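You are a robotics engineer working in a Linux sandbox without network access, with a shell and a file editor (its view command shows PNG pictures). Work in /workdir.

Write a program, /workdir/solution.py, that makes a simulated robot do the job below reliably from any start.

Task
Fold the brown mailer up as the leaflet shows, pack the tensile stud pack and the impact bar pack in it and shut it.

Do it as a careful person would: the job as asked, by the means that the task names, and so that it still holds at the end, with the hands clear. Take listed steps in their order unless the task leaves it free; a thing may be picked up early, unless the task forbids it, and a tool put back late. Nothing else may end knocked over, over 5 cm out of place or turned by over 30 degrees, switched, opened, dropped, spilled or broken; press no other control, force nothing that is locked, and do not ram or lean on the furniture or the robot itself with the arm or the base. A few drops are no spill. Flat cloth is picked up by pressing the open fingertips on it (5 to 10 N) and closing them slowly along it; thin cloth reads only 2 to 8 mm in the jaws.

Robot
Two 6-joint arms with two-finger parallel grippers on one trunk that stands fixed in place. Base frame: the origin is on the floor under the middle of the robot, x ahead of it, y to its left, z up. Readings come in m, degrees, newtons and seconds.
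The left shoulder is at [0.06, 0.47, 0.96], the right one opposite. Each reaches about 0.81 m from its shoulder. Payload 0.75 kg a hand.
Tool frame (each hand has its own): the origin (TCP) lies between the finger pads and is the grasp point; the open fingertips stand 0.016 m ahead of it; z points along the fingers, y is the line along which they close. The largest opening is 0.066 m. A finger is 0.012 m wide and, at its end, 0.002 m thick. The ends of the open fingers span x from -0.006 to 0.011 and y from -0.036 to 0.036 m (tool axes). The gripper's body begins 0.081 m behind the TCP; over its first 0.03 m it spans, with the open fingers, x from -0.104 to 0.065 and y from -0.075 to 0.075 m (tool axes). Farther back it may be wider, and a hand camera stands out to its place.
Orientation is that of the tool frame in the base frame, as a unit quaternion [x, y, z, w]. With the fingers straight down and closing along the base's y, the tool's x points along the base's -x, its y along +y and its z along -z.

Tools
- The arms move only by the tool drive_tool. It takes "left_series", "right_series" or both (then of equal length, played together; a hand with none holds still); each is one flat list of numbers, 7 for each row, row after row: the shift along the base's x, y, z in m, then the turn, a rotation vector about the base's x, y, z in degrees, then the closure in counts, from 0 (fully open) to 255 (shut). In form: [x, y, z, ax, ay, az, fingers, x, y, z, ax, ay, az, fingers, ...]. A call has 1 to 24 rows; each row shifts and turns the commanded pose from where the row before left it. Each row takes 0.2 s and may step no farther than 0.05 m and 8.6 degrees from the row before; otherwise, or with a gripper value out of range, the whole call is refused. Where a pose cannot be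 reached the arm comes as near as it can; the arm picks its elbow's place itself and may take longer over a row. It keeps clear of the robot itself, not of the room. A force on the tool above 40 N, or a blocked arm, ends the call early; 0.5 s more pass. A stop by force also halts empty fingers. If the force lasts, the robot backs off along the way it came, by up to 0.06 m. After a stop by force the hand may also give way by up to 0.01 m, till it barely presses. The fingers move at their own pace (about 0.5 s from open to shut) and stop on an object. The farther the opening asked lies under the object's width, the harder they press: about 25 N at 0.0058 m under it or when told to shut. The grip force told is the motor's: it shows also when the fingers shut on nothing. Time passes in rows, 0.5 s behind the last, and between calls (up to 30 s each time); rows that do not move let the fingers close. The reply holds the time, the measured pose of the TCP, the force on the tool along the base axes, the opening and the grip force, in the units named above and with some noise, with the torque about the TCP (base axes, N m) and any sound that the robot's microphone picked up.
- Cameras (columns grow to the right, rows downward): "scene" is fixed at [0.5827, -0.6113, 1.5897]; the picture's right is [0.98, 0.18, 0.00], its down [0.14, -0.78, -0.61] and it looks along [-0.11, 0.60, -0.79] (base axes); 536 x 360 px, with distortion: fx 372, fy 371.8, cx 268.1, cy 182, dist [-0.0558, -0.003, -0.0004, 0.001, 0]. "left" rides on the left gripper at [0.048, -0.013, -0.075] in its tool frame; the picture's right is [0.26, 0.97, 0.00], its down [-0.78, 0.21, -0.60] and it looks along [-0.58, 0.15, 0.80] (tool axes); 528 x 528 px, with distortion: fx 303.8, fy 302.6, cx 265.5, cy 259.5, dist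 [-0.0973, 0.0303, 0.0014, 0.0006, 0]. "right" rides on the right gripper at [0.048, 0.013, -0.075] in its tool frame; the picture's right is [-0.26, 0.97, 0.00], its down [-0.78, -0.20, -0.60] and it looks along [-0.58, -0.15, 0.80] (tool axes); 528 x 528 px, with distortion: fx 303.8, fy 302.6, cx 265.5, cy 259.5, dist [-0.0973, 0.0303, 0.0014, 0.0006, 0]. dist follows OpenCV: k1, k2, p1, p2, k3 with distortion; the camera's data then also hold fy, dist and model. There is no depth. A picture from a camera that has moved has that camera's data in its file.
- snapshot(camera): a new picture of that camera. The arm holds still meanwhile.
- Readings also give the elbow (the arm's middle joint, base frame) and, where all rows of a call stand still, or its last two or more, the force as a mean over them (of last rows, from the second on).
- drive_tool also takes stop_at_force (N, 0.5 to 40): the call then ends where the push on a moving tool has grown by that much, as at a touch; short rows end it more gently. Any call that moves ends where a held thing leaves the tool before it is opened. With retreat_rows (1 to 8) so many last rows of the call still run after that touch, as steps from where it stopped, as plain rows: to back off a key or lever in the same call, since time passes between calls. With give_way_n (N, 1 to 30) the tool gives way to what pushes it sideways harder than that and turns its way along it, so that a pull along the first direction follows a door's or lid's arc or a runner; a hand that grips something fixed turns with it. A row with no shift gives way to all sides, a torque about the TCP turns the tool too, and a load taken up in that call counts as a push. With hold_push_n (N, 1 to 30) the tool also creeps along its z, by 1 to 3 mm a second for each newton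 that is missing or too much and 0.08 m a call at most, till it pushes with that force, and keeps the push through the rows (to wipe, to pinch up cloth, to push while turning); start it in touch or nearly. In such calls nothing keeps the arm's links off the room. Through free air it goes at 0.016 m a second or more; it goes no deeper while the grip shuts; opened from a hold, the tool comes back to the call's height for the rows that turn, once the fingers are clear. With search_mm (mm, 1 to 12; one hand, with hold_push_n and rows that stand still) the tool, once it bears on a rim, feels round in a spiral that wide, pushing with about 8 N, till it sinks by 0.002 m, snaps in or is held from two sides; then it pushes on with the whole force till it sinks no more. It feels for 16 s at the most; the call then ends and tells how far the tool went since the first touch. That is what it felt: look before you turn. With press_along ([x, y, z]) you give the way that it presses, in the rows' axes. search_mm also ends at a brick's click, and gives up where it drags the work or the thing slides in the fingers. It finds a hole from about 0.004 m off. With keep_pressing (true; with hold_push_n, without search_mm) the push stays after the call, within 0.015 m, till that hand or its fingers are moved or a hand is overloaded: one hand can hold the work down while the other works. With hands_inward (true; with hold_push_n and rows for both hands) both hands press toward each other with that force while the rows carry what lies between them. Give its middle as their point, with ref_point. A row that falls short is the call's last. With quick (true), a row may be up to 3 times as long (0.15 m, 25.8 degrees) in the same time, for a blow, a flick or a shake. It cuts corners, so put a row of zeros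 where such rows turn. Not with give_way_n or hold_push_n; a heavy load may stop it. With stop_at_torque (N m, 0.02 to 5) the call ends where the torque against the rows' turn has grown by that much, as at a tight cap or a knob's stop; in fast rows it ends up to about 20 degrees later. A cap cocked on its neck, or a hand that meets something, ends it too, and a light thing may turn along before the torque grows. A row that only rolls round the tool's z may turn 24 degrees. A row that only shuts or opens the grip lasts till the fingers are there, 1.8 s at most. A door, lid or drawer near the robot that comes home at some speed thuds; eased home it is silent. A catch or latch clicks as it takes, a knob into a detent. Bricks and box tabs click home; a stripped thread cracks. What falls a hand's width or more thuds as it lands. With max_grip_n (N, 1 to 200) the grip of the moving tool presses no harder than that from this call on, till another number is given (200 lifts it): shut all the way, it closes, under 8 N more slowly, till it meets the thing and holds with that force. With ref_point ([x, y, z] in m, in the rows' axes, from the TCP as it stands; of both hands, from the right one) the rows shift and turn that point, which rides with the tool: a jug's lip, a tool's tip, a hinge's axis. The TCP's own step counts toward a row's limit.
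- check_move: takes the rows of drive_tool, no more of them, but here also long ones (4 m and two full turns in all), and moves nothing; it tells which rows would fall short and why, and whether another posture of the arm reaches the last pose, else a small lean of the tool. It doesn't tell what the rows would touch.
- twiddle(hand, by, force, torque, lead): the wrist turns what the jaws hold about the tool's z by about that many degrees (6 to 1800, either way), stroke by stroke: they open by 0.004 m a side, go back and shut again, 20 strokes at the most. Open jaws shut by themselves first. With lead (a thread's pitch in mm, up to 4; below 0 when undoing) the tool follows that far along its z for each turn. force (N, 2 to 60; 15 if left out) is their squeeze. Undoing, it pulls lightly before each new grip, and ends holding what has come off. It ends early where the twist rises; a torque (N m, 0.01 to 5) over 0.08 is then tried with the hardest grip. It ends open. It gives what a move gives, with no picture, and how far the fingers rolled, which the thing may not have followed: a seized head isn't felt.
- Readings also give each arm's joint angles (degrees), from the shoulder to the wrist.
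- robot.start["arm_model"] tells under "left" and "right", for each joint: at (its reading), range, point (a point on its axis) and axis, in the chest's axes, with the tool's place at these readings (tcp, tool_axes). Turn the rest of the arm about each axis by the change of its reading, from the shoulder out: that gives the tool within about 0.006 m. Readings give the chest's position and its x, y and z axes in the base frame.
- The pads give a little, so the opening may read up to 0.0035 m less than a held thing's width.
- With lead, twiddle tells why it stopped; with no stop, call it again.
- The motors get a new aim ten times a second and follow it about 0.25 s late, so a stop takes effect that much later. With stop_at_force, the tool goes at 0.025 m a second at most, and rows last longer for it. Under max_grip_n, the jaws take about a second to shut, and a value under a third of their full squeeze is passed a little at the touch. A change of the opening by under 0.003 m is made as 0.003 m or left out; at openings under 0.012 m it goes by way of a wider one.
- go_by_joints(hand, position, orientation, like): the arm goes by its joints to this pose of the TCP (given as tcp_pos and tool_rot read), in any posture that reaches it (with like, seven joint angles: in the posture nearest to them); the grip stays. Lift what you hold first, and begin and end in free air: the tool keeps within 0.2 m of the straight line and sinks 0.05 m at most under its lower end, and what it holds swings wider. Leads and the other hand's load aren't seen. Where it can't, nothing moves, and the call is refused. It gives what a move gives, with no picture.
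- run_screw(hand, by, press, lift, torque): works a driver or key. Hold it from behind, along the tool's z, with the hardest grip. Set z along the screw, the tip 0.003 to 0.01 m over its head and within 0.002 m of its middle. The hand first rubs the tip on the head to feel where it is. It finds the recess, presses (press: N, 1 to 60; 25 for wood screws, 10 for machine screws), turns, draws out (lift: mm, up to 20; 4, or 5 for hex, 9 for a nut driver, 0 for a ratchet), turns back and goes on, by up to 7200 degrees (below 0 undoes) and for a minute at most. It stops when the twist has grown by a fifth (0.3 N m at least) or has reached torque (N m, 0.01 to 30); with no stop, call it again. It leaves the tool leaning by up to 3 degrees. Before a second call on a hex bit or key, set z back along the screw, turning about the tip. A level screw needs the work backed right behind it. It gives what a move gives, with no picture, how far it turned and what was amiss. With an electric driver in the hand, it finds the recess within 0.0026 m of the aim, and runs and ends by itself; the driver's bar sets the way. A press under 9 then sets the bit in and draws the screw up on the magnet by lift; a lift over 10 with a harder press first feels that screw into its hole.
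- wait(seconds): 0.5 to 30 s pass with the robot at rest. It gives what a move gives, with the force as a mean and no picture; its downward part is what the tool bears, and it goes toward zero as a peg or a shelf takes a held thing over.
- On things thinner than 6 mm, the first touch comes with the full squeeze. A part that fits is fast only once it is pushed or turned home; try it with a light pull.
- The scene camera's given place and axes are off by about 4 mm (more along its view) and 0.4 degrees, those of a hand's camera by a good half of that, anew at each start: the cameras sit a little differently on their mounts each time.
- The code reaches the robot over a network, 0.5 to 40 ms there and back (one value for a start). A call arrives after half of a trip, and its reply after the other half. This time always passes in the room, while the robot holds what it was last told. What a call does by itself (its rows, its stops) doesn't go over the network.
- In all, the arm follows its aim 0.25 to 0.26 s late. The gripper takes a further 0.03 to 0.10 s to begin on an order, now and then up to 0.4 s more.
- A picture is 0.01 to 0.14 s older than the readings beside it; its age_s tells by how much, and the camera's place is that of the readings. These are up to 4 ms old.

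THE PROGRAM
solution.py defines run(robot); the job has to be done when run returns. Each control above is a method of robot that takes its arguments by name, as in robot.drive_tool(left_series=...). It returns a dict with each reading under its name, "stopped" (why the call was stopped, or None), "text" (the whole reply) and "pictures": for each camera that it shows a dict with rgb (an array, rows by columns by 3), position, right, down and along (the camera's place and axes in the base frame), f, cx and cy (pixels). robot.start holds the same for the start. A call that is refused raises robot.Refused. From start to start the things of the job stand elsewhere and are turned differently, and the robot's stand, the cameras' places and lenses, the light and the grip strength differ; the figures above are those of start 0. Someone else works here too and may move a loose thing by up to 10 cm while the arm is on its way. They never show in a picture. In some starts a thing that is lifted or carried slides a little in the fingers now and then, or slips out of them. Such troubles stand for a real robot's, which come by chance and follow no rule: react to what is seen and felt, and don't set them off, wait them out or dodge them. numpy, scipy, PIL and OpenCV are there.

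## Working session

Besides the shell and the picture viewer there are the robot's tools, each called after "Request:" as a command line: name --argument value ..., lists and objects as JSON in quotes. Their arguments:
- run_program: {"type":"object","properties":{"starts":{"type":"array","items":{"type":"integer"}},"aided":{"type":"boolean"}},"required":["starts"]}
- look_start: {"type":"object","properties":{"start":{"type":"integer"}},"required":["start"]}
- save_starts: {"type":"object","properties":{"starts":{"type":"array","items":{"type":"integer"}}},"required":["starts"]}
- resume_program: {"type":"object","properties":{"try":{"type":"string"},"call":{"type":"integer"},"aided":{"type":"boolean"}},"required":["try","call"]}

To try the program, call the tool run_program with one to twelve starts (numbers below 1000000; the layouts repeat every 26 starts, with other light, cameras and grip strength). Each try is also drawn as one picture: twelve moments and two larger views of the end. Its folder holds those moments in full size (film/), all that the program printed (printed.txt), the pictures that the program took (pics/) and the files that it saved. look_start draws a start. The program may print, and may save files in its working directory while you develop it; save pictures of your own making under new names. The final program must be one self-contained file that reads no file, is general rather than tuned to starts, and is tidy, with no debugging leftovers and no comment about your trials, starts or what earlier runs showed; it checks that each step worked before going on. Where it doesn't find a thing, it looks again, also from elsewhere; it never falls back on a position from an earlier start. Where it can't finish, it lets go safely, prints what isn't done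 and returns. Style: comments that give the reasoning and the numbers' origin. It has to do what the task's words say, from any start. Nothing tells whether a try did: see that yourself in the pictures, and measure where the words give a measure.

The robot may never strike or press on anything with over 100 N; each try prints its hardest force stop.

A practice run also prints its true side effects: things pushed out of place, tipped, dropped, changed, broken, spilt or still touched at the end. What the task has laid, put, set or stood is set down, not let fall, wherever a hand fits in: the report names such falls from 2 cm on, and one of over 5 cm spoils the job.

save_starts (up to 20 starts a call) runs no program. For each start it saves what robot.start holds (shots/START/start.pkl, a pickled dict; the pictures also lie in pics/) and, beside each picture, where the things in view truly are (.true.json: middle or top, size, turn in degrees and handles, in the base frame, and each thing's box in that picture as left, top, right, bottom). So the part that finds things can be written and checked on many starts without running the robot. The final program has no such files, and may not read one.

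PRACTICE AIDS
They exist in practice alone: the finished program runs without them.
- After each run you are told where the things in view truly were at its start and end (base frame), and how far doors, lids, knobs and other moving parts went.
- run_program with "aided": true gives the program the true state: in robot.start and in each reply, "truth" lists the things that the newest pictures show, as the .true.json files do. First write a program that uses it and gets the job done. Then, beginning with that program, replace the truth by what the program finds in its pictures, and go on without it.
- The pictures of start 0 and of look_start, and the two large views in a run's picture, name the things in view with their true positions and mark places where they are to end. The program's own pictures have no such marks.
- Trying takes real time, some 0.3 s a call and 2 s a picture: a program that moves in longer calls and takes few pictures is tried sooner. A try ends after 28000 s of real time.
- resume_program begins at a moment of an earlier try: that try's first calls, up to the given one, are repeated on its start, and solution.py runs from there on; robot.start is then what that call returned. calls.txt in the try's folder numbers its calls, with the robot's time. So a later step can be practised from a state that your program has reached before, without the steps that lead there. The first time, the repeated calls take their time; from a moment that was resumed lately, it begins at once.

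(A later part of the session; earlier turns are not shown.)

```bash
cd /workdir && cat src/h_packs.py
```

```text
# ----------------------------------------------------------------------------------------------------------------------
# The packs. They lie on the board at the edge of the right arm's reach, so a pack may first have to be nudged, or
# be set aside and taken anew.
# ----------------------------------------------------------------------------------------------------------------------

PADS = vec(4.5, 0, 11)  # the point of the tool that goes to a pack's middle
LEANS = np.arange(-50, 51, 5)  # of the hand along a pack
STOW = pose(DOWN, (280, -520, 1020))  # out of the scene camera's view of the bench
# The height of a pack's middle above the blank's mid-plane, by what it lies on.
ON_BOARD, IN_BOX, ON_MAT, ON_BENCH = 15.1, 9.9, 7.1, 5.1


class Pack:
    """A pack's size, the size of its label and the tint of its top, and the place that it gets in the box frame."""

    def __init__(self, name, size, label_size, tint, place):
        self.name, self.size, self.label_size, self.tint, self.place = name, size, label_size, tint, place
        self.width, self.pose = size[1], IDENTITY
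        lattice = np.meshgrid(*[np.linspace(-d / 2, d / 2, int(d / 9) + 2) for d in size])
        self.points = np.stack(lattice, -1).reshape(-1, 3)
        self.seen = self.handy = self.packed = self.doubted = False
        self.moves = self.pushes = 0

    def at(self, T):
        moved = copy.copy(self)
        moved.pose = T
        return moved

    @property
    def centre(self):
        return self.pose[:3, 3]

    @property
    def cloud(self):
        return apply(self.pose, self.points)

    @property
    def solid(self):
        return Solid(self.pose, self.size / 2)

    def label(self):
        return Label(self.pose.copy(), self.label_size, self.tint)

    def by_near_end(self):
        """The pack as if its middle lay where it can be grasped nearest to the robot."""
        towards = np.sign(self.pose[:3, 0] @ (SHOULDER['right'] - self.centre))
        return self.at(self.pose @ shift(EX * towards * min(self.size[0] / 2 - 16, 20)))


def the_packs():
    """The long pack goes along the back wall and the short one across in front of it. Both keep off the side walls,
    where the wings come down, and off the front wall, where the tuck flap does."""
    return [Pack('tensile stud pack', vec(110, 42, 17), vec(98.5, 30.7), (.65, -1, .35), upright((0, -5, 10), 0)),
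            Pack('impact bar pack', vec(62, 48, 17), vec(55.8, 35.3), (.35, .65, -1), upright((30, -19, 10), 90))]


def other_pack(cell, pack):
    return next(other for other in cell.packs if other.name != pack.name)


def lies_within(T, half_size, points):
    return (abs(apply(inverse(T), points)[..., :2]) < half_size[:2]).all(-1)


def level_gap(points, T, half_size):
    """Distances from a cuboid as seen from above."""
    return box_gap(points, T, half_size + EZ * 99)


def rest_height(cell, points):
    grounds = (cell.board, BOARD_SIZE / 2), (cell.box, (92, 60)), (cell.mat, MAT_SIZE / 2)
    return cell.box[2, 3] + np.select([lies_within(*ground, points) for ground in grounds], (ON_BOARD, IN_BOX, ON_MAT),
                                      ON_BENCH)


def view_pack(cell, pack, earlier):
    """A near, steep view of a pack, from another side than the earlier ones."""
    arm = cell.arms['right']
    T, q, cost = view_poses(cell, 'right', pack.centre, (200, 250, 300), 90)
    rays = (T @ arm.camera_mount)[:, :3, 3] - pack.centre
    far = norm(rays, axis=1)
    cost = cost + far / 40 + (norm(rays[:, :2], axis=1) / rays[:, 2]) ** 2 * 3 + abs(q - arm.q_goal).max(1) / 50
    for camera in earlier:
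        cost = cost + outside(norm(rays / far[:, None] - unit(camera.eye - pack.centre), axis=1), .4) * 25
    Hand(cell, 'right').travel(T[cost.argmin()], OPEN)
    cell.wait(STILL)
    return cell.snapshot('right')


def whereabouts(cell, pack):
    """Where to look for a pack that isn't where it was last seen: first where the scene camera suggests."""
    Hand(cell, 'right').travel(STOW)
    label, places = pack.label(), grid((230, 760, 5), (-420, 300, 5), (0, 180, 8))
    label.pose[2, 3] = cell.box[2, 3] + 12
    x, y, _ = apply(inverse(cell.mat), places * LEVEL).T
    search(label, cell.snapshot('scene'), places[(x < BENCH_END - 40) & (y < 150)], 3, 24)
    yield label.pose
    for share in (0, .5, 1):
        yield between(cell.board, cell.box, share)


def see_pack(cell, pack):
    """Finds a pack by its label. Glare hides the label in some views, so it takes others until one is convincing."""
    cameras, found, elsewhere = [], False, whereabouts(cell, pack)
    for k in range(7):
        if k > 1 and not found:
            pack.pose, pack.seen, cameras = next(elsewhere, cell.board), False, []
        pack.pose = upright((*pack.centre[:2], rest_height(cell, pack.centre)), yaw_of(pack.pose))
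        camera = view_pack(cell, pack, cameras)
        cameras.append(camera)
        check_board(cell, camera)
        label = pack.label()
        if not pack.seen or search(label, camera, places_near(label.pose, 36, 3, 36, 4), 2.5, 32) < .5:
            search(label, camera, places_near(pack.pose, 130, 4, 88, 5), 2.5, 24)
        label.pose[2, 3] = rest_height(cell, label.pose[:3, 3])
        score = search(label, camera, places_near(label.pose, 12, 1.5, 6, 2), 2.5, 32)
        share = fit(label, [camera], (5, 5, .5, .3, .3, 4), (5, 3, 2, 2))
        found = score > .3 and share > .42
        if found:
            off_centre = norm(label.pose[:2, 3] - pack.centre[:2])
            pack.pose, pack.seen = upright(label.pose[:3, 3], yaw_of(label.pose)), True
            if off_centre < 70 and share > .7 - .1 * k:
                return
    raise Setback(f'the {pack.name} was not found')


def see_at_hand(cell, pack):
    """Corrects the pose of a pack that is before or between the fingers; tells whether it was seen there."""
    label = pack.label()
    seen = fit(label, [cell.snapshot('right')], (4, 4, 1.5, 3, 3, 3), (25, 16, 10, 6, 3, 2)) > .45
    if seen:
        pack.pose = label.pose
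    return seen


def finger_room(pack, solids):
    """The least room beside the middle of a pack's long sides."""
    points = apply(pack.pose, [(x, side * pack.width / 2, 0) for x in (-12, 0, 12) for side in (1, -1)])
    return min([99] + [level_gap(points, *solid).min() for solid in solids])


def board_beside(cell, centre):
    """The board is in the fingers' way only at a pack that lies lower than its top."""
    return [] if lies_within(cell.board, BOARD_SIZE / 2, centre) else cell.low_things()[:1]


def grasp_turn(lean, tilt, flip):
    return rot(EX * tilt) @ rot(EY * lean) @ frame(-EZ, EY * flip)


SWUNG = (0, .25, .5, .75, 1, 1)  # how much of its turn a carried pack has made at each point of its path


def brushing_cost(cell, pack, path, swing):
    """How near the carried pack itself comes to the card."""
    card = card_points(cell.box, cell.angles)
    stations = [upright(point, yaw_of(pack.pose) + swing * share) for point, share in zip(path, SWUNG)]
    gap = min(box_gap(card, between(A, B, share), pack.size / 2).min(initial=99)
              for A, B in zip(stations, stations[1:]) for share in np.linspace(0, 1, 5))
    return penalty(dict(pack=gap - 4))


def carry_way(cell, pack, goal, path, gape):
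    """Takes a pack across its width, carries it level along the path and sets it on the goal; in the base frame."""
    swing = wrap(yaw_of(goal) - yaw_of(pack.pose), 180)
    choices = vec(*[(lean, tilt, flip, swing + half_turn) for lean in LEANS for tilt in (-8, -4, 0, 4, 8)
                    for flip in (1, -1) for half_turn in (-180, 0, 180) if abs(swing + half_turn) < 200])
    leans, tilts, _, swings = choices.T
    lying = rot(EZ * yaw_of(pack.pose))
    taking = np.array([lying @ grasp_turn(lean, tilt, flip) for lean, tilt, flip, _ in choices])
    holding = np.array([lying @ grasp_turn(lean, 0, flip) for lean, _, flip, _ in choices])  # the pads right the pack
    setting = spin(EZ, swings) @ holding

    def at(point, turns, opening=pack.width, beside=(), **options):
        return Waypoint(point, turns, opening, PADS, things=[*cell.tall_things(), *beside], world=True, **options)

    grasp, place = pack.centre + np.outer(abs(tilts) / 8, EZ * 1.5) - EZ * .5, goal[:3, 3] - EZ * .5
    brushing = {swing: brushing_cost(cell, pack, path, swing) for swing in set(swings)}
    cost = (leans / 25) ** 2 + (tilts / 4) ** 2 + (swings / 150) ** 2 + [brushing[swing] for swing in swings]
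    way = [at(grasp, taking, OPEN, back=75), at(grasp, taking, OPEN, back=30),
           at(grasp, taking, gape, board_beside(cell, pack.centre), cost=cost),
           at(grasp + EZ * min(25, path[0][2] - pack.centre[2]), taking)]
    way += [at(point, spin(EZ, swings * share) @ holding) for point, share in zip(path, SWUNG)]
    return way + [at(place + EZ * 8, setting), at(place, setting, pack.width + 7),
                  at(place + EZ * 24, setting, pack.width + 7)]


def plan_carry(cell, pack, goal, path, others):
    loose = [other.solid for other in others if not other.packed]
    gape = OPEN if finger_room(pack, loose + board_beside(cell, pack.centre)) > 25 else pack.width + 10
    route = plan_rigid(cell, 'right', carry_way(cell, pack, goal, path, gape), None, [one.cloud for one in others])
    route.cost += 2 * BLOCKED * (finger_room(pack, loose) < 10)
    return route


def carrying_path(pack, via, goal):
    return np.vstack([np.linspace(pack.centre, via, 6)[1:], goal[:3, 3]]) * LEVEL


def plan_packing(cell, pack, others):
    """A pack may slip out, so it is carried over the bench as far as can be, and low until it is near the walls."""
    goal, options = cell.box @ pack.place, []
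    for via in ((190, -20), (190, 30), (150, 20), (110, 10)):
        path = carrying_path(pack, apply(cell.box, (*via, 0)), goal) + EZ * cell.box[2, 3]
        near = level_gap(path, cell.box, vec(BASE_X, BASE_Y, 0))
        path[:, 2] += np.interp(np.minimum(near, np.r_[near[1:], 0] + 35), (70, 150), (85, 45))
        options.append((outside(apply(inverse(cell.mat), path)[:, 1], BENCH_EDGE + 30).mean(), path))
    best = np.inf, None
    for risk, path in sorted(options, key=lambda option: option[0]):
        if best[0] < risk + 40:
            break
        route = plan_carry(cell, pack, goal, path, others)
        best = min(best, (route.cost + risk, route), key=lambda option: option[0])
        if route.cost > 3 * BLOCKED:  # no other path will mend that
            break
    return best[1]


def carry(cell, pack, route):
    """Checks the pack before the grasp, after the lift and before it is set down, as it may slide in the fingers."""
    hand, arm, planned = Hand(cell, 'right'), cell.arms['right'], pack.pose
    hand.arrive(route[:2])
    if not see_at_hand(cell, pack) and not pack.doubted:  # if it fails anew after another look, it is only glare
        pack.doubted = True
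        raise Setback(f'the {pack.name} is not where it was seen')
    off = shift((pack.pose - planned)[:3, 3] * LEVEL)
    pack.pose, pack.doubted = off @ planned, False
    need(distance(off, IDENTITY) < 10, f'the {pack.name} has moved')
    if route[2].opening < OPEN:
        hand.grip(route[2].opening, 2)
    hand.move(off @ route[2].pose, speed=80, free=True)
    hand.settle()
    need(distance(arm.pose, arm.goal) < 7, f'the fingers do not get round the {pack.name}')

    def held():
        return abs(arm.opening - pack.width) < 5

    def seat_now():
        pack.pose = arm.pose @ seat
        need(held(), f'the {pack.name} has slipped out')
        see_at_hand(cell, pack)
        return inverse(arm.pose) @ pack.pose

    hand.pinch(16)
    need(held(), f'the {pack.name} is not in the fingers')
    across = arm.pose[:3, 1] * LEVEL  # the jaws have centred it
    seat = inverse(arm.pose) @ shift(across * (across @ (arm.pose - pack.pose)[:3, 3])) @ pack.pose
    cell.carrying = True
    try:
        hand.move(off @ route[3].pose, speed=60, free=True)
        seat = seat_now()
        hand.move(*[station.pose for station in route[4:10]], speed=120, free=True)
        hand.settle()
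        seat = seat_now()
        if len(cell.latched) == 2:
            glance(cell, 'left')
        along = pack.pose[:3, 0] * LEVEL
        slid = (route[11].pose @ (seat - inverse(route[2].pose) @ planned))[:3, 3] @ along
        amend = shift(-along * np.clip(slid, -12, 12))
        hand.move(amend @ route[9].pose, amend @ route[10].pose, speed=70)
        need(arm.miss < 13, f'the {pack.name} is caught on its way down')
        arm.learn()
        hand.move(amend @ route[11].pose, speed=20, hold=1)
    except Setback:
        hand.grip(0, 2)
        if held():  # it goes back to where it came from
            k = 3 + np.argmin([distance(station.pose, arm.pose) for station in route[3:10]])
            hand.move(*[station.pose for station in route[k:3:-1]], off @ route[3].pose, off @ route[2].pose, speed=60)
        raise
    finally:
        cell.carrying = False
        pack.pose = upright(apply(arm.pose, seat[:3, 3]), yaw_of(arm.pose @ seat))
    hand.release(pack.width + 7)
    hand.move(amend @ route[12].pose, speed=40, free=True)
    hand.move(hand.pose_at(hand.aim + EZ * 70), free=True)
    pack.moves += 1


def overhang(turns, normal, depth):
    """How far shut fingers, their lowest corner `depth` under an edge, reach towards it from their tip at the edge's
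    height; and the height of that corner above the tip."""
    corners, edges = turns @ TIP_CORNERS.T, turns @ FINGER_EDGES.T
    lowest = corners[:, 2].min(1)
    rise = (lowest + depth)[:, None] - corners[:, 2]
    reach = -normal @ corners - np.minimum(0, (normal @ edges) * rise / np.maximum(edges[:, 2], .15))
    return np.where(rise > 0, reach, -99).max(1), lowest


def push_way(cell, point, normal, motion, deepest, down):
    """Shut fingers push a thing at a point of its upper edge through a motion (a pose for each share of it)."""
    turns = turns_within(62)

    def at(share, gap=0, up=0):
        X = motion(share)
        facing = X[:3, :3] @ normal
        depth = np.interp(turns[:, :, 2] @ facing, (.4, .8), (deepest, 5))
        reach, lowest = overhang(turns, facing, depth)
        return Waypoint(apply(X, point) + np.outer(reach + gap, facing) + np.outer(up - depth - lowest, EZ), turns,
                        things=cell.tall_things(), cost=(1 + turns[:, 2, 2]) * 3, world=True,
                        force=(-down * EZ - 1.5 * facing) @ cell.box[:3, :3] * (gap == 0))

    return [at(0, 1, 55), at(0, 4, 16), at(0, 4), *map(at, (0, .25, .5, .75, 1)), at(1, 3, 16), at(1, 1, 55)]


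def push_along(cell, route):
    hand = Hand(cell, 'right')
    hand.arrive(route[:2])
    for stations, speed in ((route[2:4], 20), (route[4:-2], 30), (route[-2:], 60)):
        hand.follow(stations, speed)


class Nudge:
    """A push on one side of a pack near a corner. By the friction under it, the pack turns about a point beyond its
    middle: by `angle`, or less where that would take it farther than `far`."""

    def __init__(self, pack, axis, side, end, angle, far):
        self.normal, along = pack.pose[:3, axis] * side, pack.pose[:3, 1 - axis] * end
        lever = pack.size[1 - axis] / 2 - 11
        radius = norm(pack.size[:2] / 2) ** 2 / lever
        self.point = pack.centre + along * lever + self.normal * pack.size[axis] / 2 + EZ * pack.size[2] / 2
        self.centre, self.angle = pack.centre - along * radius, min(angle, np.degrees(far / radius))
        self.turn, self.effort = np.cross(self.normal, along) * self.angle, angle / 4

    def motion(self, share=1.):
        return about(self.centre, self.turn * share)


Move = namedtuple('Move', 'kind pack route goal cost')


def free_places(cell, pack, points, yaws, solids):
    """Which of these places have room for the pack, well inside the bench's edges and wholly on or off the board."""
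    top = pack.points[pack.points[:, 2] > 5] @ np.swapaxes(spin(EZ, yaws), 1, 2) + points[:, None]
    level = (lies_within(cell.board, BOARD_SIZE / 2 - 20, points)
             | (level_gap(top, cell.board, BOARD_SIZE / 2).min(1) > 8))
    x, y, _ = apply(inverse(cell.mat), points).T
    return (level & (y > BENCH_EDGE + 25) & (y < 100) & (x < BENCH_END - 40)
            & np.all([level_gap(top, *solid).min(1) > 0 for solid in solids], 0))


def beyond_reach(pack):
    """By how much a pack lies too far out to be grasped. The hand reaches farthest where it can lean along the pack."""
    out = (pack.centre - SHOULDER['right']) * LEVEL
    return norm(out) + 120 * (unit(out) @ pack.pose[:3, 1]) ** 2 - 728


def best_nudge(cell, pack):
    """The nudge that does most to bring a pack within reach and away from the other, or None."""
    other = other_pack(cell, pack)

    def trouble(moved):
        pairs = () if other.packed else ((moved, other), (other, moved))
        return (max(beyond_reach(moved), -60) + 2 * outside(norm((moved.centre - SHOULDER['right'])[:2]), high=700)
                + sum(3 * outside(finger_room(a, [b.solid]), 24) for a, b in pairs))

    options, best = [], None
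    for nudge in (Nudge(pack, axis, side, end, *amount) for axis in (0, 1) for side in (1, -1) for end in (1, -1)
                  for amount in ((12, 25), (22, 42), (32, 60), (45, 75))):
        moved = pack.at(nudge.motion() @ pack.pose)
        free = free_places(cell, pack, moved.centre[None], vec(yaw_of(moved.pose)), [(cell.box, vec(110, 70, 0))])[0]
        if free and abs(rest_height(cell, moved.centre) - moved.centre[2]) < 5 and trouble(moved) < trouble(pack) - 8:
            gap = min(box_gap(apply(nudge.motion(share), pack.cloud), *other.solid).min() for share in (.5, 1))
            options.append((trouble(moved) + nudge.effort + 2 * outside(gap, 0), nudge))
    for merit, nudge in sorted(options, key=lambda option: option[0]):
        if best and merit > best[0]:
            break
        way = push_way(cell, nudge.point, nudge.normal, nudge.motion, 10, 2)
        route = plan_turning(cell, 'right', way, (), [other.cloud], 15)
        merit += route.cost / 3 + 25 * (route.cost > BLOCKED)
        if not best or merit < best[0]:
            best = merit, Move('nudge', pack, route, nudge.motion() @ pack.pose, route.cost)


def as_built(cell):
    """The cell as it will be when the packs go in."""
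    if len(cell.latched) == 2:
        return cell
    later = copy.copy(cell)
    later.box = cell.lying_at(378, 51, -85)
    later.angles = {**dict.fromkeys(CREASES, 90.), **dict.fromkeys(('tuck',) + WINGS, 0.), 'lid': -20.}
    return later


def mailer_solids(cell):
    if cell.angles['back'] < 60:
        return []
    lid = cell.box @ pose(rot(EX * (cell.angles['back'] + cell.angles['lid'])), (0, BASE_Y, WALL_HEIGHT))
    return [Solid(cell.box, vec(100, 63, 60)), Solid(lid @ shift(EY * 86), vec(137, 86, 2))]


def grasp_costs(cell, points, yaws, things, tilts=(0,)):
    """The cost of each lean and flip of the grasp, for a pack at each of these places."""
    R = spin(EZ, yaws)[:, None] @ [grasp_turn(lean, tilt, flip) for lean in LEANS for flip in (1, -1) for tilt in tilts]
    T = poses(R, points[:, None] - R @ PADS + EZ * 10).reshape(-1, 4, 4)
    cost, near = np.full(len(T), 999.), cell.arms['right'].chain.postures(T)[3] > 15
    if near.any():
        cost[near] = penalty(margins(cell, 'right', T[near], OPEN, avoid=(), things=things)[0])
    return (cost.reshape(len(points), -1, len(tilts)) + (vec(*tilts) / 4) ** 2).min(2) + np.repeat((LEANS / 35) ** 2, 2)


def setting_costs(cell, pack):
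    """The cost of each lean and flip of the grasp where the pack is set down in the box."""
    goal = cell.box @ pack.place
    turns = [goal[:3, :3] @ grasp_turn(lean, 0, flip) for lean in LEANS for flip in (1, -1)]
    card = np.vstack([card_points(cell.box, cell.angles), other_pack(cell, pack).cloud])
    T = Waypoint(goal[:3, 3], turns, tip=PADS).T
    return penalty(margins(cell, 'right', T, pack.width + 7, card, avoid=(), things=())[0])


def lane(pack):
    """The room that the hand needs where it has to lean far to reach a pack."""
    home, far = (SHOULDER['right'] - pack.centre) * LEVEL, np.interp(beyond_reach(pack), (-50, -20), (0, 1))
    return Solid(pose(frame(EZ, home), pack.centre + unit(home) * 70 * far), vec(45, 80, 0) * far)


def with_finger_room(pack, longer=0.):
    return Solid(pack.pose, pack.size / 2 + (8 + longer, 22, 0))


def spare_places(cell, pack, offset, solids):
    """Places (points, yaws) for the point of a pack that lies `offset` from its middle, out of the way of these solids
    and of the mailer's flaps now and later; and the cost of each grasp there once the mailer is built."""
    later, places = as_built(cell), grid((380, 671, 15), (-380, -59, 15), (0, 180, 20))
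    places = places[norm(places[:, :2] - SHOULDER['right'][:2], axis=1) < 650]
    points, yaws = places * LEVEL, places[:, 2]
    points[:, 2] = rest_height(cell, points)
    solids = [*solids, (cell.box, vec(125, 85, 0)), (later.box @ shift(EY * 130), vec(150, 110, 0))]
    if later is not cell:
        solids += [(cell.box, vec(245, 145, 0)), (later.box, vec(255, 95, 0))]
    offsets = spin(EZ, yaws) @ offset
    free = np.all([free_places(cell, pack, points + offsets * sign, yaws, solids) for sign in (1, -1)], 0)
    for i in np.flatnonzero(free):
        free[i] = finger_room(pack.at(upright(points[i], yaws[i])), board_beside(cell, points[i])) > 22
    costs = [grasp_costs(cell, points[some], yaws[some], mailer_solids(later))
             for some in np.array_split(np.flatnonzero(free), free.sum() // 150 + 1) if len(some)]
    return points[free], yaws[free], np.vstack([np.zeros((0, 2 * len(LEANS))), *costs])


def joint_cost(there, elsewhere):
    """The cost of the best grasp that serves at both ends. Half a turn of the pack reverses the order of the grasps."""
    return np.minimum((there + elsewhere).min(1), (there + elsewhere[::-1]).min(1))


def places_aside(cell, pack, held):
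    """The best places that the pack can be carried to now by the point `held`, and from there into the box later."""
    later, other = as_built(cell), other_pack(cell, pack)

    def onward(costs, one):
        setting = setting_costs(later, one)
        return np.minimum(joint_cost(costs, setting - setting.min()), 40)

    offset = apply(inverse(pack.pose), held.centre)
    points, yaws, there = spare_places(cell, pack, offset, [with_finger_room(other), lane(other)])
    here = grasp_costs(cell, held.centre[None], vec(yaw_of(held.pose)), mailer_solids(cell), (-8, -4, 0, 4, 8))[0]
    total = joint_cost(there, here) + onward(there, pack) + norm(points - held.centre, axis=1) / 60
    if not (other.handy or other.packed):  # the bench is small, so a good place has to be left for the other pack
        *left_over, costs = spare_places(cell, other, ZERO, [])
        costs = onward(costs, other)
        for i, place in enumerate(zip(points, yaws)):
            taken = with_finger_room(pack.at(upright(*place)), norm(offset) + 5)
            total[i] += costs[free_places(cell, other, *left_over, [taken])].min(initial=40)
    for _ in range(6):
        if total.min(initial=np.inf) < 150:
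            i = total.argmin()
            yield upright(points[i], yaws[i])
            total[i] = np.inf
            total += 3 * (yaws == yaws[i])


def best_aside(cell, pack, cost_after):
    """The move aside after which the pack is best off, and that cost."""
    held, best = pack.by_near_end() if beyond_reach(pack) > -5 else pack, (np.inf, None)
    for goal in places_aside(cell, pack, held):
        path = carrying_path(held, goal[:3, 3], goal) + EZ * (max(goal[2, 3], pack.centre[2]) + 24)
        route = plan_carry(cell, held, goal, path, [other_pack(cell, pack)])
        if route.cost < 80:
            move = Move('aside', pack, route, goal, route.cost)
            best = min(best, (cost_after(pack.at(goal)), move), key=lambda option: option[0])
        if best[0] < 45:
            break
    return best


def choose_move(cell, pack):
    """The next thing to do so that the pack gets into the box."""
    later, other = as_built(cell), other_pack(cell, pack)
    in_the_way = [other] if later is cell or pack is cell.packs[0] else []  # the first pack will be gone by then
    route = plan_packing(later, pack, in_the_way)
    direct = Move('in', pack, route, later.box @ pack.place, route.cost)
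    if direct.cost < (BLOCKED if pack.moves > 1 else 70 if later is cell else 45):
        return direct
    after, aside = best_aside(cell, pack, lambda moved: plan_packing(later, moved, in_the_way).cost)
    if after < min(direct.cost - 10, BLOCKED):
        return aside
    if direct.cost < BLOCKED:
        return direct
    crowded = not other.packed and finger_room(pack, [other.solid]) < 10
    nudged = [pack, other] if crowded else [pack] * bool(beyond_reach(pack) > -60)
    nudge = min(filter(None, [best_nudge(cell, one) for one in nudged]), key=lambda move: move.cost, default=None)
    hemmed_in = not other.packed and distance(pack.pose, other.pose) < 160
    if hemmed_in and other.moves < 2 and not (nudge and nudge.cost < BLOCKED):
        clearing = best_aside(cell, other, lambda moved: 0)[1]
        if clearing:
            return clearing
    return nudge if nudge and nudge.cost < 2 * BLOCKED else aside if aside and pack.moves < 3 else direct


def push_to_back(cell, pack):
    """There is no room for a finger between a pack and the wall, so the long pack is set down in the middle, and two
    fingers side by side slide it squarely against the back wall."""
    hand, T = Hand(cell, 'right'), inverse(cell.box) @ pack.pose
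    x, askew = np.clip(T[0, 3], -25, 25), wrap(yaw_of(T), 180)
    y = T[1, 3] - (pack.width / 2 + 24 * abs(sin(askew))) / cos(askew)
    turns = np.array([rot(EX * lean) @ rot(EY * tilt) @ frame(-EZ, EX * flip)
                      for lean in range(-20, 31, 5) for tilt in (-4, 0, 4) for flip in (1, -1)])
    way = [Waypoint((x, *point), turns, 44, normal=EY, cost=(turns[:, 0, 2] * 20) ** 2, things=cell.tall_things())
           for point in ((y - 3, 90), (y - 6, 36), (y - 6, 9), (16, 9), (5, 40), (0, 90))]
    route = hand.plan(way, most_turn=20)
    hand.arrive(route[:1])
    glance(cell, 'left')
    hand.follow(route[1:3], 80, free=True)
    hand.settle()
    hand.follow(route[3:4], 25, hold=1)
    hand.follow(route[4:], free=True)
    pack.pose = cell.box @ shift((x, 38, IN_BOX))
    pack.pushes += 1


def fetch(cell, pack):
    """Packs a pack if the mailer is ready for it; before that, only brings it to where it can be taken then."""
    ready, other, other_stirred = len(cell.latched) == 2, other_pack(cell, pack), True
    if ready:
        look(cell, hands=['left'])  # that hand stays where it can watch the mailer
    else:
        Hand(cell, 'left').park()
    for _ in range(7):
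        see_pack(cell, pack)
        if ready and lies_within(cell.box, (96, 67), pack.cloud).all():
            if pack is not cell.packs[0] or pack.pushes > 2 or apply(inverse(cell.box), pack.cloud)[:, 1].min() > 12.5:
                glance(cell, 'left')
                pack.packed = True
                return
            push_to_back(cell, pack)
            continue
        if other_stirred and not other.packed:
            see_pack(cell, other)
        move = choose_move(cell, pack)
        need(move.cost < 2 * BLOCKED, f'the {pack.name} cannot be reached')
        if move.kind == 'nudge':
            push_along(cell, move.route)
            move.pack.pose = move.goal
        elif move.kind == 'in' and not ready:
            pack.handy = True
            return
        else:
            carry(cell, move.pack, move.route)
        other_stirred = move.kind == 'nudge' or move.pack is other


BOARD_PUSH = 33  # well under the 50 mm that the board may end out of its place


def folding_room(board):
    """How far the board stays from the mailer's open sides at the places where it is folded."""
    places = vec((345, 185, -62), (360, 70, -86))
    return level_gap(laid(places, *footprint(dict(back=85, front=85))), board, BOARD_SIZE / 2).min()


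def push_board(cell, merit, far):
    """Pushes the board by the middle of that side whose shift has most merit. Returns the shift."""
    normal, half = max(((cell.board[:3, k] * sign, BOARD_SIZE[k] / 2) for k in (0, 1) for sign in (1, -1)),
                       key=lambda side: merit(-side[0] * far))
    Hand(cell, 'left').park()
    way = push_way(cell, cell.board[:3, 3] + normal * half, normal, lambda share: shift(-normal * far * share), 5.5, 0)
    push_along(cell, Hand(cell, 'right').plan(way, most_turn=15, extra=[pack.cloud for pack in cell.packs]))
    cell.board = shift(-normal * far) @ cell.board
    return -normal * far


def make_room(cell):
    pushed = push_board(cell, lambda way: folding_room(shift(way) @ cell.board),
                        BOARD_PUSH - distance(cell.board, cell.board_home))
    cell.board_pushed = cell.board_pushed + pushed
    for pack in cell.packs:
        pack.pose = shift(pushed) @ pack.pose
        see_pack(cell, pack)
    look(cell, slack=40)


def restore_board(cell):
    """Undoes the push that made room, if the board has since got near the limit."""
    for name in HANDS:
        Hand(cell, name).park()
    check_board(cell, cell.snapshot('scene'))
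    if cell.board_pushed.any() and distance(cell.board, cell.board_home) > 42:
        push_board(cell, lambda way: -way @ cell.board_pushed, norm(cell.board_pushed))
        Hand(cell, 'right').park()
```

```bash
cd /workdir && cat src/b_robot.py
```

```text
# ----------------------------------------------------------------------------------------------------------------------
# The arms
# ----------------------------------------------------------------------------------------------------------------------

HANDS = ('left', 'right')
OTHER = {'left': 'right', 'right': 'left'}
SHOULDER = {'left': vec(60, 470, 960), 'right': vec(60, -470, 960)}
JOINTS = [0, 1, 3, 4, 5, 6]  # of the seven joints in the readings, the third never moves
OPEN = 66.
TIP = vec(4.5, 0, 16)  # the middle between the fingertips, in the tool frame
DOWN = frame(-EZ, EY)
PARK = {'left': pose(DOWN, (330, 300, 1020)), 'right': pose(DOWN, (330, -300, 1020))}  # out of the scene camera's way

# The servos act as springs with dry friction. These figures per joint are fitted to how far the joints trail their aim.
STIFFNESS = vec(1.45, 4.6, 4.3, .5, 1.25, .2)  # N m per degree
SAG = vec(0, .118, .132, .36, .36, 0)  # degrees per N m of the links' weight
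FRICTION = vec(.305, .219, .391, .111, .096, .324)  # degrees of lag without load
LOAD_FRICTION = vec(0, .4, .11, .3, .26, 0)  # more degrees of lag for each degree of sag
SERVO_NOISE = vec(.09, .1, .15, .2, .17, .22)  # degrees that this model leaves unexplained


def closure_for(opening):
    return float(np.clip(255 * (1 - opening / OPEN), 0, 255))


class Chain:
    """An arm's kinematics, from robot.start['arm_model']."""

    def __init__(self, model, chest):
        self.zero = np.array(model['at'])[JOINTS]
        self.limits = np.array(model['range'])[JOINTS]
        self.points = np.array(model['point'])[JOINTS] * 1000 + chest
        self.axes = np.array([unit(model['axis'][j]) for j in JOINTS])
        self.tool = pose(nearest_rotation(np.array(model['tool_axes']).T), np.array(model['tcp']) * 1000 + chest)

    def moved(self, T):
        chain = copy.copy(self)
        chain.points, chain.axes, chain.tool = apply(T, self.points), self.axes @ T[:3, :3].T, T @ self.tool
        return chain

    def links(self, q):
        """The tool's pose, and a point on and the direction of each joint's axis."""
        T, points, axes = IDENTITY, [], []
        for point, axis, angle in zip(self.points, self.axes, q - self.zero):
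            points.append(apply(T, point))
            axes.append(T[:3, :3] @ axis)
            T = T @ about(point, axis * angle)
        return T @ self.tool, np.array(points), np.array(axes)

    def pose(self, q):
        return self.links(q)[0]

    def jacobian(self, q):
        T, points, axes = self.links(q)
        return T, np.vstack([np.radians(np.cross(axes, T[:3, 3] - points).T), axes.T])

    def levers(self, q, point):
        """Each joint's torque (N m) for a newton along x, y and z at a point of the tool."""
        T, points, axes = self.links(q)
        return np.cross(axes, apply(T, point) - points) / 1000

    def weight_torques(self, q):
        """Upper arm, forearm and hand count as point masses of 0.8, 1.11 and 1.12 kg."""
        T, points, axes = self.links(q)
        upper = unit(points[2] - points[1])
        masses = ((points[1] + 226 * upper - 24 * np.cross(axes[1], upper), .8, 1),
                  (points[2] + (points[4] - points[2]) * .49, 1.11, 2), (apply(T, (0, 0, -106)), 1.12, 5))
        return sum((np.cross(centre - points, -EZ * 9.81e-3 * mass) * axes).sum(1) * (np.arange(6) <= last_joint)
                   for centre, mass, last_joint in masses)

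    def solve(self, target, q):
        """The joint angles near q that reach the target, and the error that is left."""
        for _ in range(60):
            T, J = self.jacobian(q)
            error = difference(T, target)
            if abs(error).max() < 1e-3:
                break
            step = np.linalg.solve(J.T @ J + 1e-4 * np.eye(6), J.T @ error)
            q = q + step / max(1, abs(step).max() / 15)
        return q, abs(error).max()

    def postures(self, T):
        """Closed form for many tool poses at once: joint angles, wrist and elbow points, and the reach to spare."""
        tool, points, axes = self.links(np.zeros(6))
        shoulder, ahead = points[1], np.cross(axes[1], EZ)
        upper, fore = points[2] - shoulder, points[4] - points[2]
        a, b = norm(upper), norm(fore)
        wrist = T[:, :3, :3] @ apply(inverse(tool), points[4]) + T[:, :3, 3]
        d = wrist - shoulder
        azimuth = np.degrees(np.arctan2(d @ axes[1], d @ ahead))
        level = np.hypot(d @ axes[1], d @ ahead)
        span, dip = np.hypot(level, d[:, 2]), np.arctan2(-d[:, 2], level)
        upper_dip = dip - np.arccos(np.clip((span ** 2 + a * a - b * b) / (2 * span * a), -1, 1))
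        fore_dip = dip + np.arccos(np.clip((span ** 2 + b * b - a * a) / (2 * span * b), -1, 1))
        upper_turn = np.degrees(upper_dip - np.arctan2(-upper[2], upper @ ahead))
        fore_turn = np.degrees(fore_dip - np.arctan2(-fore[2], fore @ ahead))
        waist = spin(EZ, azimuth)
        E = np.column_stack([axes[3], axes[4], np.cross(axes[3], axes[4])])
        M = E.T @ np.swapaxes(waist @ spin(axes[1], fore_turn), 1, 2) @ T[:, :3, :3] @ tool[:3, :3].T @ E
        roll_pitch_roll = np.degrees([np.arctan2(M[:, 1, 0], -M[:, 2, 0]), np.arccos(np.clip(M[:, 0, 0], -1, 1)),
                                      np.arctan2(M[:, 0, 1], M[:, 0, 2])])
        q = np.column_stack([azimuth * axes[0][2], upper_turn, fore_turn - upper_turn, *roll_pitch_roll])
        elbow = shoulder + a * (np.cos(upper_dip)[:, None] * (waist @ ahead) - np.sin(upper_dip)[:, None] * EZ)
        return q, wrist, elbow, a + b - span

    def posture(self, T):
        return self.postures(T[None])[0][0]


class Arm:
    """One arm. The joints are commanded ahead of their goal by what sag, friction and a wanted push will take."""

    def __init__(self, hand, start):
        self.hand = hand
        self.nominal = self.chain = Chain(start['arm_model'][hand], np.array(start['chest position']) * 1000)
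        self.offset = np.zeros(6)  # true joint angles less their readings; `chain` and `offset` get calibrated
        self.read(start)
        self.camera = Camera(start['pictures'][hand])
        self.camera_mount = inverse(self.reported) @ self.camera.pose
        self.sent = self.command = self.reported  # the robot's commanded pose now, and after the rows being built
        self.q_goal, self.closure = self.q, 0
        self.point, self.push = TIP, ZERO  # the point of the tool at work, and the force that it is to exert
        self.pinching = False
        self.adrift = False  # whether `sent` has become uncertain
        # A Kalman filter for each joint follows its bias (degrees) and its friction (a factor on the model's).
        self.servo = np.c_[np.zeros(6), np.ones(6)]
        self.servo_cov = np.tile(np.diag([.2, .25]) ** 2, (6, 1, 1))
        self.friction = FRICTION
        self.q_stuck = self.q  # where each joint last came to rest
        self.direction, self.stroke, self.travelled = np.zeros(6), np.zeros(6), 0.

    def read(self, reply):
        """Takes in the readings. The joint angles are rounded, so the finer pose reading refines them."""
        R = Rotation.from_quat(reply[self.hand + '_tool_rot']).as_matrix()
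        self.reported = pose(R, np.array(reply[self.hand + '_tcp_pos']) * 1000)
        q = np.array(reply[self.hand + '_joint angles'])[JOINTS]
        T, J = self.nominal.jacobian(q)
        weight = vec(10, 10, 10, 15, 15, 15)  # one over the readings' steps, like the 30 of the joints below
        J = J * weight[:, None]
        self.q = q + np.linalg.solve(J.T @ J + 30 ** 2 * np.eye(6), J.T @ (difference(T, self.reported) * weight))
        self.opening, self.squeeze = reply[self.hand + '_grip_width'] * 1000, reply[self.hand + '_grip_force']

    @property
    def pose(self):
        return self.chain.pose(self.q + self.offset)

    @property
    def goal(self):
        return self.chain.pose(self.q_goal + self.offset)

    @property
    def goal_opening(self):
        return OPEN * (1 - self.closure / 255)

    @property
    def miss(self):
        return norm(apply(self.pose, TIP) - apply(self.goal, TIP))

    @property
    def force(self):
        """The force exerted, from the joints' deflection. Each joint counts by how well its friction is known."""
        weight = 1 / (STIFFNESS * vec(.15, .5, .4, .3, .25, .3))
        levers = self.chain.levers(self.q + self.offset, self.point) * weight[:, None]
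        return self.push + np.linalg.lstsq(levers, STIFFNESS * (self.q_goal - self.q) * weight, rcond=None)[0]

    def row_to_pose(self, T):
        q, error = self.chain.solve(T, self.q_goal + self.offset)
        q = q - self.offset
        need(error < .5 and not outside(q, *self.chain.limits.T).any(), f'the {self.hand} arm cannot reach there')
        return self.row_to_joints(q)

    def row_to_joints(self, q):
        """Friction opposes each joint's last motion, so this keeps track of its direction."""
        step = q - self.q_stuck
        moves = abs(step) > (.03, .03, .04, .1, .1, .2)
        direction = np.where(moves, np.sign(step), self.direction)
        self.stroke = np.where(direction == self.direction, self.stroke, 0) + abs(step) * moves
        self.direction, self.q_stuck = direction, np.where(moves, q, self.q_stuck)
        self.travelled += abs(q - self.q_goal)[:5].max()
        self.q_goal = q
        return self.row()

    def row(self):
        """The commanded pose and closure that bring about the present goal and push."""
        q = self.q_goal + self.offset
        give = self.chain.levers(q, self.point) @ self.push / STIFFNESS
        sag = -SAG * self.chain.weight_torques(q)
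        self.friction = self.direction * (FRICTION + LOAD_FRICTION * abs(sag + give * SAG * STIFFNESS))
        self.command = self.nominal.pose(self.q_goal + sag + self.servo[:, 0] + self.friction * self.servo[:, 1] + give)
        return self.same_row()

    def same_row(self):
        return self.command, self.closure

    def halt(self):
        """At a stop the robot drops its command and holds the arm where it is."""
        self.sent = self.nominal.pose(self.q - SAG * self.chain.weight_torques(self.q + self.offset))
        self.adrift = True

    def rest(self):
        self.q_goal = self.q_stuck = self.q
        self.push, self.stroke, self.command = ZERO, np.zeros(6), self.sent

    def learn(self):
        """Updates the servo model after a move through free air."""
        self.adrift |= bool(self.miss > 14 or abs(self.servo[:, 0]).max() > 1.5)  # more than friction explains
        if not self.adrift:
            self.servo_cov[:, 0, 0] += min(self.travelled, 60) * .0005 + .0002  # the bias changes with the posture
            self.travelled = 0.
            for j in np.flatnonzero(self.stroke > .3):  # only a joint that has broken loose shows its friction
                H, P = vec(1, self.friction[j]), self.servo_cov[j]
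                gain = P @ H / (H @ P @ H + SERVO_NOISE[j] ** 2)
                self.servo[j] += gain * np.clip(self.q_goal[j] - self.q[j], -.8, .8)
                P -= np.outer(gain, H @ P)
        self.q_stuck, self.stroke = self.q, np.zeros(6)

    def anchor(self, T):
        """Starts afresh from a commanded pose that is known exactly."""
        self.sent, self.adrift = T, False
        self.rest()
        self.servo[:, 0] = self.servo_cov[:, 0] = self.servo_cov[:, :, 0] = 0
        self.servo_cov[:, 0, 0] = .2 ** 2


# ----------------------------------------------------------------------------------------------------------------------
# The robot and what it knows of its workplace
# ----------------------------------------------------------------------------------------------------------------------

BENCH_HEIGHT = 741.4  # of the blank's mid-plane, as a first guess for the calibration
MAT_SIZE = vec(400, 400)
BOARD_SIZE = vec(150, 200, 10)
BENCH_EDGE, BENCH_END = -235, 600  # y and x of the bench's edges from the middle of the mat, which is square to them
ROWS_PER_CALL, ROW_SHIFT, ROW_TURN, ROW_TIME = 24, 49., 8.5, .2  # just within the limits of drive_tool

Goal = namedtuple('Goal', 'pose force opening', defaults=(None, None))  # a force is in the box frame; None keeps it
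Solid = namedtuple('Solid', 'pose half_size')


class Cell:
    def __init__(self, robot):
        self.robot = robot
        self.arms = {hand: Arm(hand, robot.start) for hand in HANDS}
        self.scene_correction = IDENTITY  # leads from the scene camera's given pose to its calibrated one
        self.box = upright((0, 0, BENCH_HEIGHT), 0)
        self.angles = dict.fromkeys(CREASES, 0.)
        self.mat = self.board = self.board_home = None  # poses of their top faces
        self.board_pushed = ZERO
        self.packs = []
        self.latched = set()  # the sides whose tabs are home, by their hands
        self.clicks = 0
        self.tab_presses = 0
        self.lid_pressed = False
        self.holder = None  # the hand that holds the mailer while the other works, and its downward push
        self.carrying = False
        # After a stop by force the step goes on more gently, after a row that fell short with wider margins.
        self.ease, self.wariness = 1., 0

    def lying_at(self, x, y, yaw):
        return upright((x, y, self.box[2, 3]), yaw)

    def angles_with(self, changes):
        return {**self.angles, **changes}

    def tall_things(self):
        """The leaflet's stand rises from just behind the mat and leans back by 25 degrees."""
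        if self.mat is None:
            return []
        return [Solid(self.mat @ pose(rot(-25 * EX), (0, 216, 0)) @ shift((0, 50, 148)), vec(300, 50, 150))]

    def low_things(self):
        if self.board is None:
            return []
        board = Solid(self.board @ shift(-EZ * BOARD_SIZE / 2), BOARD_SIZE / 2)
        return [board] + [pack.solid for pack in self.packs if pack.seen and not pack.packed]

    def call(self, control, **arguments):
        reply = getattr(self.robot, control)(**arguments)
        if 'left_tcp_pos' in reply:
            for arm in self.arms.values():
                arm.read(reply)
        self.clicks += sum(line.count('click') for line in reply['text'].split('\n') if line.startswith('heard'))
        return reply

    def wait(self, seconds):
        self.call('wait', seconds=seconds)

    def drive(self, rows, **options):
        """Plays each hand's rows (commanded pose, closure), cut into steps and calls of the allowed size."""
        paths = {hand: [(self.arms[hand].sent, 0)] for hand in rows}
        length = 0
        for row in zip(*rows.values()):
            steps = np.array([difference(path[-1][0], T) for path, (T, _) in zip(paths.values(), row)])
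            parts = int(max(norm(steps[:, :3], axis=1).max() / ROW_SHIFT, norm(steps[:, 3:], axis=1).max() / ROW_TURN))
            parts += 1
            length += parts
            for path, (T, closure) in zip(paths.values(), row):
                path += [(between(path[-1][0], T, (k + 1) / parts), closure) for k in range(parts)]
        for first in range(0, length, ROWS_PER_CALL):
            last = min(first + ROWS_PER_CALL, length)
            series = {hand + '_series': self.series(path[first:last + 1]) for hand, path in paths.items()}
            reply = self.call('drive_tool', **series, **options)
            for hand, path in paths.items():
                self.arms[hand].sent = path[last][0]
            left_over = self.after_stop(reply, paths, first, length) or self.after_shortfall(reply, paths, first)
            if left_over:
                return self.drive(left_over, **options)

    @staticmethod
    def series(path):
        return [float(x) for (A, _), (B, closure) in zip(path, path[1:])
                for x in (*(difference(A, B) / (1000, 1000, 1000, 1, 1, 1)).round(7), closure)]

    def after_stop(self, reply, paths, first, length):
        """Card that slides out from between the jaws also stops a call; then the remaining rows are returned."""
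        reason = reply['stopped']
        if not reason:
            return None
        for arm in self.arms.values():
            arm.halt()
        if 'held thing' in reason and not self.carrying:
            k = min(first + int(re.search(r'row (\d+)', reason)[1]) + 1, length)
            return {hand: paths[hand][k:] if hand in paths else [arm.same_row()] * (length + 1 - k)
                    for hand, arm in self.arms.items()}
        for arm in self.arms.values():
            arm.rest()
        self.ease = max(.7, self.ease * .87)
        raise Setback(reason.split(';')[0])

    def after_shortfall(self, reply, paths, first):
        """A row that falls short ends its call. Near a joint limit that is slight, and the remaining rows follow."""
        shortfalls = re.findall(r'(left|right) hand out of reach[^(]*\(row (\d+): ([^;]*); '
                                r'short by ([\d.]+) m and ([\d.]+) deg', reply['text'])
        if not shortfalls:
            return None
        k = first + int(shortfalls[0][1])
        for hand, path in paths.items():
            self.arms[hand].sent = path[k][0]
        slight = True
        for hand, _, why, metres, degrees in shortfalls:
            arm = self.arms[hand]
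            back = difference(arm.sent, paths[hand][k - 1][0])
            way, turn = (v * min(1, most / (norm(v) + 1e-9))
                         for v, most in ((back[:3], float(metres) * 1000), (back[3:], float(degrees))))
            arm.sent, arm.adrift = pose(rot(turn) @ arm.sent[:3, :3], arm.sent[:3, 3] + way), True
            slight &= 'posture' in why and float(metres) < .004 and float(degrees) < 7
        if slight:
            return {hand: path[k + 1:] for hand, path in paths.items()}
        for hand in paths:
            self.arms[hand].rest()
        self.wariness += 6
        raise Setback('a row fell short: ' + shortfalls[0][2])

    def move(self, goals, speed=150., turn=30., hold=0, free=False):
        """Moves each hand's working point straight from goal to goal. `free` says that it ends touching nothing."""
        rows = {hand: [] for hand in goals}
        for leg in zip(*goals.values()):
            legs = [(self.arms[hand], self.arms[hand].goal, goal) for hand, goal in zip(goals, leg)]
            seconds = max(max(norm(apply(goal.pose, TIP) - apply(start, TIP)) / speed,
                              norm(difference(start, goal.pose)[3:]) / turn) for _, start, goal in legs)
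            count = max(1, int(np.ceil(seconds / ROW_TIME - 1e-6)))
            for arm, start, goal in legs:
                push, closure, point = arm.push, arm.closure, shift(arm.point)
                for share in np.arange(1, count + 1) / count:
                    if goal.force is not None:
                        arm.push = push + share * (self.box[:3, :3] @ goal.force - push)
                    if goal.opening is not None:
                        arm.closure = closure + share * (closure_for(goal.opening) - closure)
                    T = between(start @ point, goal.pose @ point, share) @ inverse(point)
                    rows[arm.hand].append(arm.row_to_pose(T))
                    if self.holder and self.holder[0] not in goals:
                        # The holder takes up most of the sideways push, and the mat's friction the rest.
                        holder = self.arms[self.holder[0]]
                        holder.push = -EZ * self.holder[1] - .7 * arm.push * LEVEL
                        rows.setdefault(holder.hand, []).append(holder.row())
        self.drive({hand: row + [self.arms[hand].same_row()] * hold for hand, row in rows.items()})
        if free:
            for hand in goals:
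                self.arms[hand].learn()

    def anchor(self, hand):
        """Rows are relative, so a doubt about the commanded pose stays until go_by_joints sets it outright."""
        arm = self.arms[hand]
        here = arm.reported
        for way in (EZ * 15, -here[:3, 2] * 30, (EZ + unit(SHOULDER[hand] - here[:3, 3])) * 30):
            T = shift(way) @ here
            try:
                self.call('go_by_joints', hand=hand, position=(T[:3, 3] / 1000).tolist(),
                          orientation=Rotation.from_matrix(T[:3, :3]).as_quat().tolist(),
                          like=np.insert(arm.q, 2, 0).tolist())
            except self.robot.Refused:
                continue
            return arm.anchor(T)

    def hand_camera(self, hand, T, opening=OPEN):
        """A hand's camera with the tool at T, and what hides its view."""
        arm, other = self.arms[hand], self.arms[OTHER[hand]]
        camera = copy.copy(arm.camera)
        camera.hand, camera.pose = hand, T @ arm.camera_mount
        camera.clear_pixels = pixels_beside_fingers(camera, T, opening)
        camera.blockers = swept_balls(other, [(other.pose, other.opening)])
        return camera

    def snapshot(self, name):
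        picture = self.call('snapshot', camera=name)['pictures'][name]
        if name in self.arms:
            arm = self.arms[name]
            camera = self.hand_camera(name, arm.pose, arm.opening)
            camera.q = arm.q
        else:
            camera = Camera(picture)
            camera.pose = self.scene_correction @ camera.pose
            camera.blockers = np.vstack([swept_balls(arm, [(arm.pose, arm.opening)]) for arm in self.arms.values()])
        camera.image = cv2.GaussianBlur(picture['rgb'].astype(np.float32), (0, 0), .7)  # against the grain
        return camera
```

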